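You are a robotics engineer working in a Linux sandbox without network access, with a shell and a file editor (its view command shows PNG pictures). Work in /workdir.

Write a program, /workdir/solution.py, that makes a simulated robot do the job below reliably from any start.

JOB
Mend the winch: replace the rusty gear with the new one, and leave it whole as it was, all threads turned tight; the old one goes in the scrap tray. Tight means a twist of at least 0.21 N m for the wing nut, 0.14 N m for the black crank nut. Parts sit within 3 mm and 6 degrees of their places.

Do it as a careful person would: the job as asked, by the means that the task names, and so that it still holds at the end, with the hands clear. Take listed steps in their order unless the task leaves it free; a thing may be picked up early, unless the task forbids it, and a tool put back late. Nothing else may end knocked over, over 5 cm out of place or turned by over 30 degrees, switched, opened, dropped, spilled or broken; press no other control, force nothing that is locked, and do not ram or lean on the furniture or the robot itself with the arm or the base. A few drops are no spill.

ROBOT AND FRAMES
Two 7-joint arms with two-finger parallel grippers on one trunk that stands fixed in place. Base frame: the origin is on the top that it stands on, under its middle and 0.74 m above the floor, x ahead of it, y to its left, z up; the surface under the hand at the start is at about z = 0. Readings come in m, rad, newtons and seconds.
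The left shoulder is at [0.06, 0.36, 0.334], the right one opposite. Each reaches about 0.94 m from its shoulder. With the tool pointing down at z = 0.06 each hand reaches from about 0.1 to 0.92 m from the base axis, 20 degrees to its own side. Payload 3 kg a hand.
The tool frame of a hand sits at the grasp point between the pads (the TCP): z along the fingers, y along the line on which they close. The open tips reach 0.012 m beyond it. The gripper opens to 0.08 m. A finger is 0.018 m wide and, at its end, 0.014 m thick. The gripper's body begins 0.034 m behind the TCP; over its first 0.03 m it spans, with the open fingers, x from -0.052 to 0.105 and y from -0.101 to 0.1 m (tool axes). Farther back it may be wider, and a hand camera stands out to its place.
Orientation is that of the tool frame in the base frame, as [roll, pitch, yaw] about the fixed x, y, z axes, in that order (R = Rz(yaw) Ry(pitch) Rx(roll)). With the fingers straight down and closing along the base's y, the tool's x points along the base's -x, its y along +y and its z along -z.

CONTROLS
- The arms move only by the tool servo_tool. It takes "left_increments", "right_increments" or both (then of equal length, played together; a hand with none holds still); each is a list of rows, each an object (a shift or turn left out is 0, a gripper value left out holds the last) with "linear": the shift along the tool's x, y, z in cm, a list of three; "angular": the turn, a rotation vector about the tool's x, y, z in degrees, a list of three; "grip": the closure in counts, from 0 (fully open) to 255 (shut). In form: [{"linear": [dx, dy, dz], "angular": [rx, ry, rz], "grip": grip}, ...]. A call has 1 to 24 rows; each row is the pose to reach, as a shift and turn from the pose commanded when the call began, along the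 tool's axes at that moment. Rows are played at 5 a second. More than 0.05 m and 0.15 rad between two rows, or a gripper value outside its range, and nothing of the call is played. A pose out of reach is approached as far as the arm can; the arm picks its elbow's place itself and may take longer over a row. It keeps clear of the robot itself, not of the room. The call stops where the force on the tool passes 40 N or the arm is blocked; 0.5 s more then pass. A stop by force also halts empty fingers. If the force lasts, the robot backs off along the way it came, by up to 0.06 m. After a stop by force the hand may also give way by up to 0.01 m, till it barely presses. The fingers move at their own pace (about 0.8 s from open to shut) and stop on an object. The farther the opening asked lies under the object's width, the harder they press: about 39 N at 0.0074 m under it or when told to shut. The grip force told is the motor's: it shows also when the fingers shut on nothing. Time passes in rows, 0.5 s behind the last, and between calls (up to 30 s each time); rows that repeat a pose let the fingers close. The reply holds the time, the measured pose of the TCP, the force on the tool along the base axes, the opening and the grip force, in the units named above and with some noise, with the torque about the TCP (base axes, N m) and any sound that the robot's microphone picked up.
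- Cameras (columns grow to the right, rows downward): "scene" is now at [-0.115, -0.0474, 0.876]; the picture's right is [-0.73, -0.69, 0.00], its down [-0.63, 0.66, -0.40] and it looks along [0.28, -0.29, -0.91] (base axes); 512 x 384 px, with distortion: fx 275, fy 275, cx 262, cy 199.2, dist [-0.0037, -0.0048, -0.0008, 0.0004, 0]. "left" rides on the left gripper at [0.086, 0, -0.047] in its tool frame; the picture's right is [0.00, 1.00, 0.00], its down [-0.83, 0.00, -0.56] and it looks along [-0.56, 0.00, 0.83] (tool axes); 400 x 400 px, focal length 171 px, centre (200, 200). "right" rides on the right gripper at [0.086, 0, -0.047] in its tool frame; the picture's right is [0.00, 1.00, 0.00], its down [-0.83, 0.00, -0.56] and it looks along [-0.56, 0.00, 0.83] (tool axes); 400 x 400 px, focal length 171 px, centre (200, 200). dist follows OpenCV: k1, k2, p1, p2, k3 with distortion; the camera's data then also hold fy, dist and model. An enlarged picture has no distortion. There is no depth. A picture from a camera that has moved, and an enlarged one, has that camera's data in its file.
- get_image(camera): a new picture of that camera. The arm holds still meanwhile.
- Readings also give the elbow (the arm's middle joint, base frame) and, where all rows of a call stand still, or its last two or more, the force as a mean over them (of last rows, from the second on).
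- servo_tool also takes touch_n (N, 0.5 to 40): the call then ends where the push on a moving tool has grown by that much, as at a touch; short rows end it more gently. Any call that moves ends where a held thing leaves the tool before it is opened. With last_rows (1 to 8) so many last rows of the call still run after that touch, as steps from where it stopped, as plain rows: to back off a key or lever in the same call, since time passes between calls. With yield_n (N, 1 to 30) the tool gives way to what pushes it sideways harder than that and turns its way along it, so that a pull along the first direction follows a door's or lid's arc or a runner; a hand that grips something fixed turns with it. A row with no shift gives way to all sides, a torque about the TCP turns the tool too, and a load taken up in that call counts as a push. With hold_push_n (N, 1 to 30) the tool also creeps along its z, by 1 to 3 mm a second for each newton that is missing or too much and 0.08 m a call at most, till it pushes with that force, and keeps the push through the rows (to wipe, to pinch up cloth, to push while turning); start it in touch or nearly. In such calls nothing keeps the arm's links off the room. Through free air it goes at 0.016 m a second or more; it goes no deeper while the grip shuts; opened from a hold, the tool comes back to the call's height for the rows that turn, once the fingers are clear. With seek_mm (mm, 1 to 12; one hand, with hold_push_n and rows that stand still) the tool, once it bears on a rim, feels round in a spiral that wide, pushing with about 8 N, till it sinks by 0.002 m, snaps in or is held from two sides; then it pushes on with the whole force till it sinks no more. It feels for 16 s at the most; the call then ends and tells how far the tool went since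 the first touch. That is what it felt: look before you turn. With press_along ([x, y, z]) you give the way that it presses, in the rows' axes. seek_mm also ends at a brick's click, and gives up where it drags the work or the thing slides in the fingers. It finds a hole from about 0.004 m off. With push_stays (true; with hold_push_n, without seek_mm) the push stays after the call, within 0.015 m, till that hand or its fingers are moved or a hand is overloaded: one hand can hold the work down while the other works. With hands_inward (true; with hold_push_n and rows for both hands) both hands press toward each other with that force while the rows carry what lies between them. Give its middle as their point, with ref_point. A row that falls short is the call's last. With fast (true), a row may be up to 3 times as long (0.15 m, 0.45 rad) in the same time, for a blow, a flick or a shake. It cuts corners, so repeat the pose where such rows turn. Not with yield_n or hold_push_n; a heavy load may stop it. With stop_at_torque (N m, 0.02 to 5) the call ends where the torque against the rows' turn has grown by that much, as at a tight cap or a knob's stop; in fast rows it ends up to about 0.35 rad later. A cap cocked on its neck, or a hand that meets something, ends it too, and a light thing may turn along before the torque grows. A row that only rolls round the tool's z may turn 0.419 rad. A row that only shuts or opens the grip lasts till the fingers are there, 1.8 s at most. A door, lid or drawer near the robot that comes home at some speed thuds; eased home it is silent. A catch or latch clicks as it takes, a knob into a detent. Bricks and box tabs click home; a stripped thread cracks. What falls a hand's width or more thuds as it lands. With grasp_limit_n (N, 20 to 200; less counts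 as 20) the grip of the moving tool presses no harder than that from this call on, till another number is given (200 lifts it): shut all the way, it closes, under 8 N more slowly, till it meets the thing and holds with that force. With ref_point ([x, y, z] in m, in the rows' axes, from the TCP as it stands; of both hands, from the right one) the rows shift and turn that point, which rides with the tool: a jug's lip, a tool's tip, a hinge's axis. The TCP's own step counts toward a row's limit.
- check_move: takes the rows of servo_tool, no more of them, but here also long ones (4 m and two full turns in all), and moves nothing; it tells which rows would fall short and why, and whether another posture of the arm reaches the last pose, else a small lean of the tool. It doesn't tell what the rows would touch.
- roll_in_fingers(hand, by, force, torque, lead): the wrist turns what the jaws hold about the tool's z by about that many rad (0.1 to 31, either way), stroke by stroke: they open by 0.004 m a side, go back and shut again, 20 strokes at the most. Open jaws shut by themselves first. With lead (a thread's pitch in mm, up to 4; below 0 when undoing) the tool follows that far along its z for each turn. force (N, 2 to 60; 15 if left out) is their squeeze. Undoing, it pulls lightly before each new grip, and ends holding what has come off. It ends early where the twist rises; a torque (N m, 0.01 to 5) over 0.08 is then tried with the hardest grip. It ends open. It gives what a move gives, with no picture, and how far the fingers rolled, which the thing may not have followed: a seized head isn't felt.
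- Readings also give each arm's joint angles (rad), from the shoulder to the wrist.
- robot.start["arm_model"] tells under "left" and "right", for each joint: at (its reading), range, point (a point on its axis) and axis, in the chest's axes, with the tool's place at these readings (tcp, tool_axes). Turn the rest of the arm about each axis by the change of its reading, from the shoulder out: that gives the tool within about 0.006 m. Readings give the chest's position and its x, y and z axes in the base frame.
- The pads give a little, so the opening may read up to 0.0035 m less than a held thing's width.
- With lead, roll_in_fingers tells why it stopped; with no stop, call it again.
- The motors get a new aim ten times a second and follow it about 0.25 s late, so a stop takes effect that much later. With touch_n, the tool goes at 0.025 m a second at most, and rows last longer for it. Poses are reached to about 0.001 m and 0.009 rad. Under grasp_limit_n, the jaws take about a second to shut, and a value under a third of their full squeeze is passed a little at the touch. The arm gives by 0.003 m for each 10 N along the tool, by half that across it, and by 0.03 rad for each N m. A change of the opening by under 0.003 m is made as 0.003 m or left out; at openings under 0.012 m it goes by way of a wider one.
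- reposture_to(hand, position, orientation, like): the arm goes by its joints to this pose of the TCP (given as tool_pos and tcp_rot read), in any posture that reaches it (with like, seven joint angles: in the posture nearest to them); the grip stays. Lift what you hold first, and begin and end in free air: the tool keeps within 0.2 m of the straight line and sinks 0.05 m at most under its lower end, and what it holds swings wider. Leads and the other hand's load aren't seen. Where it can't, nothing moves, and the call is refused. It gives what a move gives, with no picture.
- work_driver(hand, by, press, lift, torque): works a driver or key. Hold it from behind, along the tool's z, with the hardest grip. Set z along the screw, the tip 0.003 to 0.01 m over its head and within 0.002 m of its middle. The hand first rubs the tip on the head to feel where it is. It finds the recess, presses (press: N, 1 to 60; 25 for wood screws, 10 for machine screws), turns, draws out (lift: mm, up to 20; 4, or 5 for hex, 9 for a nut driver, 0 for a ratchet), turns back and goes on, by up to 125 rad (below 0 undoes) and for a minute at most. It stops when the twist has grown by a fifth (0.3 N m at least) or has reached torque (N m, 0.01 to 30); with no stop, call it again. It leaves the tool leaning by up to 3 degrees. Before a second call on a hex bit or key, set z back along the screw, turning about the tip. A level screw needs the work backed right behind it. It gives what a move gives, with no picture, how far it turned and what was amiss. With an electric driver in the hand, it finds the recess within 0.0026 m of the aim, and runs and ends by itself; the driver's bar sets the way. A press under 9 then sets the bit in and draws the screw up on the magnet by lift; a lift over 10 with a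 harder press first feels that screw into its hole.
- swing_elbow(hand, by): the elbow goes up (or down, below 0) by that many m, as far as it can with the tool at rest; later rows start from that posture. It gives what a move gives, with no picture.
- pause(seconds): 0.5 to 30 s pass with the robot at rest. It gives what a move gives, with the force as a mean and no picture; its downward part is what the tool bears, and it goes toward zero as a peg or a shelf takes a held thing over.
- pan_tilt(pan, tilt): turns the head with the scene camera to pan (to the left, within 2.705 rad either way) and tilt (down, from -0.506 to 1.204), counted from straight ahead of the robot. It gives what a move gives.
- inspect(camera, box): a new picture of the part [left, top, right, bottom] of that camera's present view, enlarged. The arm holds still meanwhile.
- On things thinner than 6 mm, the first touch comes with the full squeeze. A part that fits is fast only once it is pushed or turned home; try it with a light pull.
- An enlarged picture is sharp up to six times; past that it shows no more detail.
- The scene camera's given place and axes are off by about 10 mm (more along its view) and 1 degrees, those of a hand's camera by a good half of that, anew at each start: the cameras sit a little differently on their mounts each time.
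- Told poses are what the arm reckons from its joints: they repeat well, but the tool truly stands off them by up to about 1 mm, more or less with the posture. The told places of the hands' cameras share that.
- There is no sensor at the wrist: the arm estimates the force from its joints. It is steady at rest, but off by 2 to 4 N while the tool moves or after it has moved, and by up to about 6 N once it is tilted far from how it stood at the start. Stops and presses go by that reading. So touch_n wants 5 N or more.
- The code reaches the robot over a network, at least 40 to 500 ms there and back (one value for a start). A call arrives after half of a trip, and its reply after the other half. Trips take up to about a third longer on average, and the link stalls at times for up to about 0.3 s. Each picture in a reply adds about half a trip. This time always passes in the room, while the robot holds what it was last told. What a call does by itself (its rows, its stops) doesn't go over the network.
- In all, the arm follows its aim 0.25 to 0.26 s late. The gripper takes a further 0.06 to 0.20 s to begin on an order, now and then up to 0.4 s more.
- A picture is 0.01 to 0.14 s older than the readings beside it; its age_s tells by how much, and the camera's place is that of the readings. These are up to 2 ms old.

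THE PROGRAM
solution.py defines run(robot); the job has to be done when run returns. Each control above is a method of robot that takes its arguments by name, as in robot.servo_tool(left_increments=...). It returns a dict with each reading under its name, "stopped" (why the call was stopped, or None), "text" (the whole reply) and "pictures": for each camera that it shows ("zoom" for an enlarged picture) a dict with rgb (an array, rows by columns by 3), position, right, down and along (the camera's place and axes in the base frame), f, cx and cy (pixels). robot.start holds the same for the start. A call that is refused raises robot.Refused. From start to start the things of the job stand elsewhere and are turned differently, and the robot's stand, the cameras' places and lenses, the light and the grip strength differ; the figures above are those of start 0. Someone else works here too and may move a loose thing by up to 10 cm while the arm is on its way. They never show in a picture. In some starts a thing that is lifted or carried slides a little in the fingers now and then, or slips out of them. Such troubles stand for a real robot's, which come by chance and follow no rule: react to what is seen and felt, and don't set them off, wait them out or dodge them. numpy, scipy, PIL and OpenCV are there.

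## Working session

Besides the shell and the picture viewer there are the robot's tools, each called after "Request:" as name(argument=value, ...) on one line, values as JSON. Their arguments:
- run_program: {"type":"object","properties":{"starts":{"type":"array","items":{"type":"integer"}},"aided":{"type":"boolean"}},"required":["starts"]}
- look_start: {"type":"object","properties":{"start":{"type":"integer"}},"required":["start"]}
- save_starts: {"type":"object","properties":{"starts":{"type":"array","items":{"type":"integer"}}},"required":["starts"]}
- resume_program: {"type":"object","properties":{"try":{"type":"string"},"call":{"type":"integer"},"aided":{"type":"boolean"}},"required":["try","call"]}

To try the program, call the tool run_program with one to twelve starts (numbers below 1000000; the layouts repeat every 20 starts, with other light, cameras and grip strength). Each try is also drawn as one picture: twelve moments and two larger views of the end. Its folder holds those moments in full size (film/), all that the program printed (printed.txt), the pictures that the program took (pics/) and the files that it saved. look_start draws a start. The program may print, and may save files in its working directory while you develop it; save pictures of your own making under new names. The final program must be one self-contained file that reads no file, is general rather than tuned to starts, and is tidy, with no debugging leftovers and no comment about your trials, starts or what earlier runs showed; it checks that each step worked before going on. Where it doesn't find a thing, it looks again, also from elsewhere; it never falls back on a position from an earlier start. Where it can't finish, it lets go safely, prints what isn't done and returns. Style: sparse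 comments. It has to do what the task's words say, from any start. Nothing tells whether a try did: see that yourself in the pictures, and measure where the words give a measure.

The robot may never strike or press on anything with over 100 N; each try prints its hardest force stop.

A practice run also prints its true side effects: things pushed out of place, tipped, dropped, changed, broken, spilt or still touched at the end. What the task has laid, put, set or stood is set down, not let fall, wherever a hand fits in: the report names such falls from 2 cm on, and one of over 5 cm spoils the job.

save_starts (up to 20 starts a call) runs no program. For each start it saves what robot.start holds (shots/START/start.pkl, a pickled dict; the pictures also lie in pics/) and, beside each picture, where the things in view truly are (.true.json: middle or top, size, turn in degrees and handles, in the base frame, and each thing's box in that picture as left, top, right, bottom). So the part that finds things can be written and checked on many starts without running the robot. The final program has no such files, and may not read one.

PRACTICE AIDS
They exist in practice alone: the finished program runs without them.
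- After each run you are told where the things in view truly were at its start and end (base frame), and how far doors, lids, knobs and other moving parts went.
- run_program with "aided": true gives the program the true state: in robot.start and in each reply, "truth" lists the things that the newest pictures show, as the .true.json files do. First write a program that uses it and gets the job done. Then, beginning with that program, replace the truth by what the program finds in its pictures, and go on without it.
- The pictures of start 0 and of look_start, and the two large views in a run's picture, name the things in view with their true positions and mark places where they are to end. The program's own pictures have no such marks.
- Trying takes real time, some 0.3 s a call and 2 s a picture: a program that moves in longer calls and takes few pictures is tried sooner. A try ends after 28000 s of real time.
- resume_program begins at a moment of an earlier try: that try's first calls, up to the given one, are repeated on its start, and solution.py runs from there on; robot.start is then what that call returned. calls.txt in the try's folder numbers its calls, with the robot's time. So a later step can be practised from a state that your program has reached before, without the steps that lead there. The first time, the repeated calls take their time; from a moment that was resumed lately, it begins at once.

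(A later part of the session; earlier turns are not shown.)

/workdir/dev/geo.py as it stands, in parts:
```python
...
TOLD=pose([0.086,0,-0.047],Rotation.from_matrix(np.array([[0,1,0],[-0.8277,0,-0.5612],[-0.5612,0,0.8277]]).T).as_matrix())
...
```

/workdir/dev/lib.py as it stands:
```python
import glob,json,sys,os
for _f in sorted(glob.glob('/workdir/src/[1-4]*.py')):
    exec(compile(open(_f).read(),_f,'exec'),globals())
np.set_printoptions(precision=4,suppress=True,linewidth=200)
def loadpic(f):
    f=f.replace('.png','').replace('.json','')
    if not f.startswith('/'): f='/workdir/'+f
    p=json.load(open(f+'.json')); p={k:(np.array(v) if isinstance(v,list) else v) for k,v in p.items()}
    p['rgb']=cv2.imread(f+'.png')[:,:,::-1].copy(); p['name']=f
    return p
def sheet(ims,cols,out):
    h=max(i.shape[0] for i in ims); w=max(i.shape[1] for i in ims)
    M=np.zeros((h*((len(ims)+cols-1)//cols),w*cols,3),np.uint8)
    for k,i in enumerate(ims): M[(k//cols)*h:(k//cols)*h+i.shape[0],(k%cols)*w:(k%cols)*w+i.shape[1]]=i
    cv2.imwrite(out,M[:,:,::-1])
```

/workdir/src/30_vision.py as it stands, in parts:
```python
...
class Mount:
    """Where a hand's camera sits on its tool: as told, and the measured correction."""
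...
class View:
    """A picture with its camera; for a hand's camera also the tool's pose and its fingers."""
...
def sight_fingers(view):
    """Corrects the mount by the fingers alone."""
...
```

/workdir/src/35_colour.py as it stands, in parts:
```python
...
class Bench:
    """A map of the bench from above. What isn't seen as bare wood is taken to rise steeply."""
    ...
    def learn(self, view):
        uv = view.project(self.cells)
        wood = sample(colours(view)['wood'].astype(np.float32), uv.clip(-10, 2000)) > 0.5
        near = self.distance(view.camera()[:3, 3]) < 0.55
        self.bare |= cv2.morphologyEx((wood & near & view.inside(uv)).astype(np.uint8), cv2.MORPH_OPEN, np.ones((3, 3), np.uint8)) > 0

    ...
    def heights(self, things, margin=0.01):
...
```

Request:
run_program(starts=[18,14,8,2], aided=true)

```text
start 18: the program ran to its end; ended at 38 s after 19 calls; force stops 0; side effects: none; picture: runs/017_start18/film.png
truly, at the start (base frame, m): winch frame middle [0.121, -0.142, 0.055], turned -10.0 degrees; winch cover plate middle [0.121, -0.142, 0.06], turned -10.0 degrees; winch crank middle [0.156, -0.113, 0.106], turned -10.0 degrees; wing nut middle [0.047, -0.128, 0.067], turned -10.0 degrees; wing nut middle [0.196, -0.156, 0.067], turned -10.0 degrees; black crank nut middle [0.15, -0.147, 0.108], turned -10.0 degrees; leaflet middle [0.413, -0.246, 0.133], turned -95.0 degrees; oil can middle [0.48, 0.13, 0.093], turned -75.0 degrees; wire brush middle [0.47, -0.77, 0.02], turned -98.0 degrees
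truly, at the end (base frame, m): winch frame middle [0.121, -0.142, 0.055], turned -10.0 degrees; new gear middle [0.236, -0.359, 0.044], turned 143.0 degrees; winch cover plate middle [0.121, -0.142, 0.06], turned -10.0 degrees; winch crank middle [0.156, -0.113, 0.106], turned -10.0 degrees; wing nut middle [0.047, -0.128, 0.067], turned -10.0 degrees; wing nut middle [0.196, -0.156, 0.067], turned -10.0 degrees; black crank nut middle [0.15, -0.147, 0.108], turned -10.0 degrees; rusty gear middle [0.15, -0.147, 0.056], turned -10.0 degrees; winch scrap top [0.181, -0.545, 0.004], turned -83.0 degrees; scrap tray middle [0.181, -0.545, 0.018], turned -83.0 degrees; wire brush middle [0.47, -0.77, 0.02], turned -98.0 degrees; oil can middle [0.48, 0.13, 0.093], turned -75.0 degrees
fingers 0.9553444729026017 [ 1.952 -5.287 -8.628  1.919  1.202  1.414]
fingers 0.9240228686517801 [-2.991  1.867 -6.844  1.797 -1.167 -4.36 ]
right [ 0.396 -0.411  0.33 ] [-0.492 -0.695  0.316  2.69   0.22   1.129  0.656]
   blue []
   gold [(array([ 0.239, -0.356]), 0.0009)]
   red [(array([ 0.172, -0.528]), 0.017)]
right [ 0.31  -0.102  0.33 ] [ 0.447 -0.62   0.328  2.637  0.208  1.11  -0.948]
   blue [(array([ 0.136, -0.154]), 0.0135)]
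   gold []
   red []
   out 0.8 1.0
right [ 0.304 -0.612  0.33 ] [-0.138 -0.749 -0.599  2.644 -0.424  1.19  -2.002]
   blue [(array([ 0.158, -0.178]), 0.0065), (array([0.466, 0.624]), 0.0212)]
   gold [(array([ 0.237, -0.364]), 0.0014), (array([ 0.11, -0.18]), 0.0006)]
   red [(array([ 0.181, -0.56 ]), 0.0127)]
[-0.478 -0.649 -0.298  2.662 -0.199  1.117 -0.609]
[-0.761 -0.623 -0.037  2.667 -0.024  1.098 -0.763] 0.00019716099512055835 23.4 None
left [0.396 0.411 0.329] [-0.045 -0.661 -0.098  2.695 -0.066  1.11   0.911]
   blue []
   gold []
   red []
left [0.31  0.101 0.33 ] [ 0.913 -0.586 -0.103  2.637 -0.068  1.093 -0.712]
   blue [(array([ 0.128, -0.122]), 0.0104)]
   gold [(array([ 0.234, -0.364]), 0.0019)]
   red [(array([ 0.173, -0.545]), 0.0113)]
   out 0.8 0.0
   out 0.5 0.0
left [0.396 0.411 0.329] [ 0.536 -0.805 -0.618  2.667 -0.456  1.218 -1.321]
   blue []
   gold [(array([ 0.234, -0.364]), 0.0021)]
   red [(array([ 0.167, -0.548]), 0.0087)]
[ 0.335 -0.726 -0.443  2.681 -0.314  1.157 -0.511]
[ 0.237 -0.702 -0.356  2.686 -0.248  1.138 -0.569] 0.0005251267602197939 37.6 None

start 14: the program ran to its end; ended at 39 s after 18 calls; force stops 0; side effects: none; picture: runs/017_start14/film.png
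truly, at the start (base frame, m): winch frame middle [0.28, 0.259, 0.055], turned -96.0 degrees; new gear middle [0.279, 0.032, 0.044], turned -66.0 degrees; winch cover plate middle [0.28, 0.259, 0.06], turned -96.0 degrees; winch crank middle [0.312, 0.226, 0.106], turned -96.0 degrees; wing nut middle [0.289, 0.335, 0.067], turned -96.0 degrees; wing nut middle [0.272, 0.184, 0.067], turned -96.0 degrees; black crank nut middle [0.277, 0.23, 0.108], turned -96.0 degrees; rusty gear middle [0.277, 0.23, 0.056], turned -96.0 degrees; winch scrap top [0.246, -0.18, 0.004], turned -118.0 degrees; leaflet middle [0.545, 0.156, 0.133], turned -99.0 degrees; oil can middle [0.63, 0.58, 0.093], turned -75.0 degrees
truly, at the end (base frame, m): winch frame middle [0.28, 0.259, 0.055], turned -96.0 degrees; new gear middle [0.279, 0.032, 0.044], turned -66.0 degrees; winch cover plate middle [0.28, 0.259, 0.06], turned -96.0 degrees; winch crank middle [0.312, 0.226, 0.106], turned -96.0 degrees; wing nut middle [0.289, 0.335, 0.067], turned -96.0 degrees; wing nut middle [0.272, 0.184, 0.067], turned -96.0 degrees; black crank nut middle [0.277, 0.23, 0.108], turned -96.0 degrees; rusty gear middle [0.277, 0.23, 0.056], turned -96.0 degrees; winch scrap top [0.246, -0.18, 0.004], turned -118.0 degrees; wire brush middle [0.62, -0.32, 0.02], turned -98.0 degrees; scrap tray middle [0.246, -0.18, 0.018], turned -118.0 degrees; oil can middle [0.63, 0.58, 0.093], turned -75.0 degrees
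fingers 0.7841353455056554 [-3.314  3.488  3.027  1.164  3.809  5.603]
fingers 0.7710587605073426 [ 3.115 -6.01  -1.292  1.204  3.894 -1.796]
right [ 0.396 -0.411  0.33 ] [-0.115 -0.661 -0.031  2.693 -0.024  1.112  0.878]
   blue []
   gold []
   red []
right [ 0.31  -0.101  0.33 ] [ 0.817 -0.588 -0.012  2.642 -0.01   1.086 -0.761]
   blue [(array([0.281, 0.185]), 0.0062)]
   gold [(array([0.28 , 0.027]), 0.0012)]
   red [(array([ 0.228, -0.204]), 0.0061)]
   out 0.8 0.0
   out 0.5 0.14012738853503184
right [ 0.396 -0.412  0.331] [ 0.457 -0.775 -0.55   2.676 -0.407  1.192 -1.367]
   blue []
   gold [(array([0.281, 0.023]), 0.0016)]
   red [(array([ 0.246, -0.19 ]), 0.0128)]
[ 0.243 -0.703 -0.36   2.684 -0.255  1.145 -0.565]
[ 0.094 -0.677 -0.225  2.69  -0.159  1.124 -0.648] 0.000522077488500923 21.0 None
left [0.396 0.411 0.331] [-0.503 -0.698  0.325  2.688  0.225  1.133  0.653]
   blue [(array([0.284, 0.309]), 0.0066)]
   gold []
   red []
left [0.31  0.102 0.33 ] [ 0.461 -0.616  0.316  2.637  0.195  1.107 -0.941]
   blue [(array([0.279, 0.235]), 0.0086)]
   gold [(array([0.281, 0.033]), 0.001)]
   red [(array([ 0.252, -0.171]), 0.0137)]
   out 0.8 1.0
left [0.303 0.612 0.33 ] [-0.143 -0.756 -0.597  2.649 -0.426  1.185 -2.007]
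   blue [(array([0.284, 0.309]), 0.0076)]
   gold [(array([0.28 , 0.001]), 0.0015)]
   red [(array([ 0.252, -0.176]), 0.0087)]
[-0.48  -0.651 -0.295  2.663 -0.199  1.115 -0.613]
[-0.771 -0.623 -0.026  2.667 -0.017  1.098 -0.771] 0.00041011564007201385 38.6 None

start 8: the program ran to its end; ended at 39 s after 20 calls; force stops 0; side effects: none; picture: runs/017_start8/film.png
truly, at the start (base frame, m): winch frame middle [0.316, -0.208, 0.055], turned -95.0 degrees; new gear middle [0.185, -0.333, 0.044], turned 71.0 degrees; winch cover plate middle [0.316, -0.207, 0.06], turned -95.0 degrees; winch crank middle [0.349, -0.239, 0.106], turned -95.0 degrees; wing nut middle [0.309, -0.283, 0.067], turned -95.0 degrees; black crank nut middle [0.313, -0.236, 0.108], turned -95.0 degrees; rusty gear middle [0.314, -0.236, 0.056], turned -95.0 degrees; winch scrap top [0.367, -0.605, 0.004], turned -118.0 degrees; leaflet middle [0.528, -0.206, 0.133], turned -90.0 degrees; oil can middle [0.58, 0.18, 0.093], turned -75.0 degrees; scrap tray middle [0.367, -0.605, 0.018], turned -118.0 degrees; wire brush middle [0.57, -0.72, 0.02], turned -98.0 degrees
truly, at the end (base frame, m): winch frame middle [0.316, -0.208, 0.055], turned -95.0 degrees; new gear middle [0.185, -0.333, 0.044], turned 71.0 degrees; winch cover plate middle [0.316, -0.207, 0.06], turned -95.0 degrees; winch crank middle [0.349, -0.239, 0.106], turned -95.0 degrees; wing nut middle [0.309, -0.283, 0.067], turned -95.0 degrees; black crank nut middle [0.313, -0.236, 0.108], turned -95.0 degrees; rusty gear middle [0.314, -0.236, 0.056], turned -95.0 degrees; winch scrap top [0.367, -0.605, 0.004], turned -118.0 degrees; scrap tray middle [0.367, -0.605, 0.018], turned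 -118.0 degrees; wire brush middle [0.57, -0.72, 0.02], turned -98.0 degrees; oil can middle [0.58, 0.18, 0.093], turned -75.0 degrees
fingers 0.8573353628369857 [ -4.849  -0.314 -12.011   1.031  -1.259   1.181]
fingers 0.8564651210352514 [-4.381 -1.926 10.588 -5.504 -1.52  -3.95 ]
right [ 0.396 -0.411  0.329] [-0.012 -0.665 -0.127  2.695 -0.089  1.108  0.932]
   blue [(array([ 0.317, -0.271]), 0.0063)]
   gold [(array([ 0.191, -0.334]), 0.0014)]
   red [(array([ 0.367, -0.601]), 0.0147)]
right [ 0.311 -0.101  0.33 ] [ 0.929 -0.588 -0.117  2.641 -0.075  1.087 -0.707]
   blue [(array([ 0.306, -0.21 ]), 0.0114), (array([0.591, 0.152]), 0.0067), (array([0.584, 0.742]), 0.0361)]
   gold []
   red []
   out 0.8 0.9810126582278481
right [ 0.304 -0.611  0.33 ] [ 0.264 -1.031 -0.89   2.606 -0.738  1.405 -1.719]
   blue [(array([ 0.311, -0.278]), 0.0061)]
   gold [(array([ 0.185, -0.336]), 0.0012)]
   red [(array([ 0.367, -0.615]), 0.0172)]
[-0.054 -0.791 -0.665  2.641 -0.487  1.216 -0.358]
[-0.649 -0.628 -0.138  2.667 -0.093  1.101 -0.705] 0.0005043105855145121 24.8 None
left [0.395 0.41  0.329] [-0.195 -0.663  0.044  2.695  0.028  1.108  0.831]
   blue []
   gold []
   red []
left [0.31  0.101 0.33 ] [ 0.745 -0.588  0.054  2.642  0.031  1.087 -0.801]
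   blue [(array([0.582, 0.154]), 0.0075), (array([ 0.314, -0.161]), 0.008)]
   gold [(array([ 0.184, -0.324]), 0.0015)]
   red [(array([ 0.372, -0.584]), 0.01)]
   out 0.8 0.0
   out 0.5 0.0
left [0.396 0.411 0.33 ] [ 0.382 -0.744 -0.487  2.679 -0.347  1.169 -1.417]
   blue []
   gold [(array([ 0.187, -0.312]), 0.0013)]
   red [(array([ 0.371, -0.579]), 0.0071)]
[ 0.185 -0.691 -0.309  2.69  -0.216  1.129 -0.593]
[ 0.021 -0.668 -0.157  2.693 -0.108  1.112 -0.691] 0.0006461969038644682 38.9 None

start 2: the program ran to its end; ended at 40 s after 20 calls; force stops 0; side effects: none; picture: runs/017_start2/film.png
truly, at the start (base frame, m): winch frame middle [0.313, -0.315, 0.055], turned -79.0 degrees; new gear middle [0.402, -0.164, 0.044], turned 114.0 degrees; winch cover plate middle [0.313, -0.315, 0.06], turned -79.0 degrees; winch crank middle [0.353, -0.337, 0.106], turned -79.0 degrees; wing nut middle [0.298, -0.24, 0.067], turned -79.0 degrees; wing nut middle [0.327, -0.39, 0.067], turned -79.0 degrees; black crank nut middle [0.318, -0.343, 0.108], turned -79.0 degrees; rusty gear middle [0.318, -0.343, 0.056], turned -79.0 degrees; winch scrap top [0.232, -0.55, 0.004], turned -71.0 degrees; leaflet middle [0.594, -0.271, 0.133], turned -92.0 degrees; scrap tray middle [0.232, -0.55, 0.018], turned -71.0 degrees; oil can middle [0.63, 0.18, 0.093], turned -75.0 degrees; wire brush middle [0.62, -0.72, 0.02], turned -98.0 degrees
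truly, at the end (base frame, m): winch frame middle [0.313, -0.315, 0.055], turned -79.0 degrees; new gear middle [0.402, -0.164, 0.044], turned 114.0 degrees; winch cover plate middle [0.313, -0.315, 0.06], turned -79.0 degrees; winch crank middle [0.353, -0.337, 0.106], turned -79.0 degrees; wing nut middle [0.298, -0.24, 0.067], turned -79.0 degrees; wing nut middle [0.327, -0.39, 0.067], turned -79.0 degrees; black crank nut middle [0.318, -0.343, 0.108], turned -79.0 degrees; rusty gear middle [0.318, -0.343, 0.056], turned -79.0 degrees; winch scrap top [0.232, -0.55, 0.004], turned -71.0 degrees; scrap tray middle [0.232, -0.55, 0.018], turned -71.0 degrees
fingers 0.9225873519202274 [ 1.88   2.619 -2.708  4.618  1.012 -3.12 ]
fingers 0.8315046314001023 [ 0.182 -2.476  5.058  4.595 -2.033 -3.246]
right [ 0.396 -0.411  0.33 ] [-0.607 -0.721  0.419  2.683  0.295  1.152  0.595]
   blue [(array([ 0.314, -0.309]), 0.0117)]
   gold []
   red [(array([ 0.224, -0.537]), 0.0172)]
right [ 0.31  -0.102  0.33 ] [ 0.344 -0.641  0.419  2.632  0.274  1.124 -1.009]
   blue []
   gold [(array([ 0.403, -0.164]), 0.0011)]
   red []
   out 0.8 1.0
right [ 0.303 -0.612  0.33 ] [-0.237 -0.716 -0.517  2.655 -0.358  1.157 -2.066]
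   blue [(array([ 0.317, -0.364]), 0.0078), (array([0.607, 0.616]), 0.012)]
   gold [(array([ 0.405, -0.163]), 0.0017)]
   red [(array([ 0.235, -0.566]), 0.0103)]
[-0.586 -0.634 -0.197  2.665 -0.134  1.105 -0.667]
[-0.585 -0.634 -0.199  2.665 -0.136  1.105 -0.67 ] 0.00034443400439836016 25.0 None
left [0.396 0.411 0.331] [-0.152 -0.661  0.003  2.691 -0.002  1.114  0.853]
   blue []
   gold []
   red []
left [0.31  0.101 0.33 ] [ 0.803 -0.586 -0.002  2.639  0.     1.091 -0.773]
   blue [(array([ 0.308, -0.265]), 0.0073)]
   gold [(array([ 0.402, -0.161]), 0.0014)]
   red [(array([ 0.231, -0.536]), 0.0113)]
   out 0.8 0.0
   out 0.5 0.0
left [0.396 0.411 0.33 ] [ 0.428 -0.761 -0.525  2.676 -0.379  1.183 -1.395]
   blue []
   gold [(array([ 0.402, -0.157]), 0.0014)]
   red [(array([ 0.224, -0.523]), 0.008)]
[ 0.225 -0.703 -0.344  2.688 -0.241  1.136 -0.571]
[ 0.066 -0.675 -0.201  2.691 -0.136  1.119 -0.665] 0.0008201240979999383 39.5 None
```

```bash
cd /workdir; ls runs/017_start18/pics
```

```text
000_left.json
000_left.png
000_right.json
000_right.png
000_scene.json
000_scene.png
006_right.json
006_right.png
009_right.json
009_right.png
011_right.json
011_right.png
016_left.json
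016_left.png
019_left.json
019_left.png
021_left.json
021_left.png
```

```bash
cd /workdir; cat > /tmp/a.py <<'E'
import sys; sys.path.insert(0,'/workdir/dev')
from geo import *
ims=[]
for s in (18,14,8,2):
    d=f'runs/017_start{s}/pics/'
    ms={}
    for side in ('right','left'):
        ms[side]=Mount(TOLD); sight_fingers(View(loadpic(d+'000_'+side),ms[side],0.08))
    b=Bench()
    for f in sorted(glob.glob(d+'0*t.png'))[2:]:
        side='right' if 'right' in f else 'left'
        v=View(loadpic(f),ms[side],0.08); b.learn(v); ims.append(cv2.resize(v.rgb,(280,280)))
    h=b.heights([],0)
    im=np.zeros((280,400,3),np.uint8); im[:190]=cv2.applyColorMap((h.clip(0)/.27*255).astype(np.uint8),cv2.COLORMAP_JET)[::-1,::-1,::-1]
    ims.append(cv2.resize(im,(280,196),interpolation=cv2.INTER_AREA))
sheet(ims,7,'/tmp/m.png')
E
python3 /tmp/a.py
```

```text
(no output)
```

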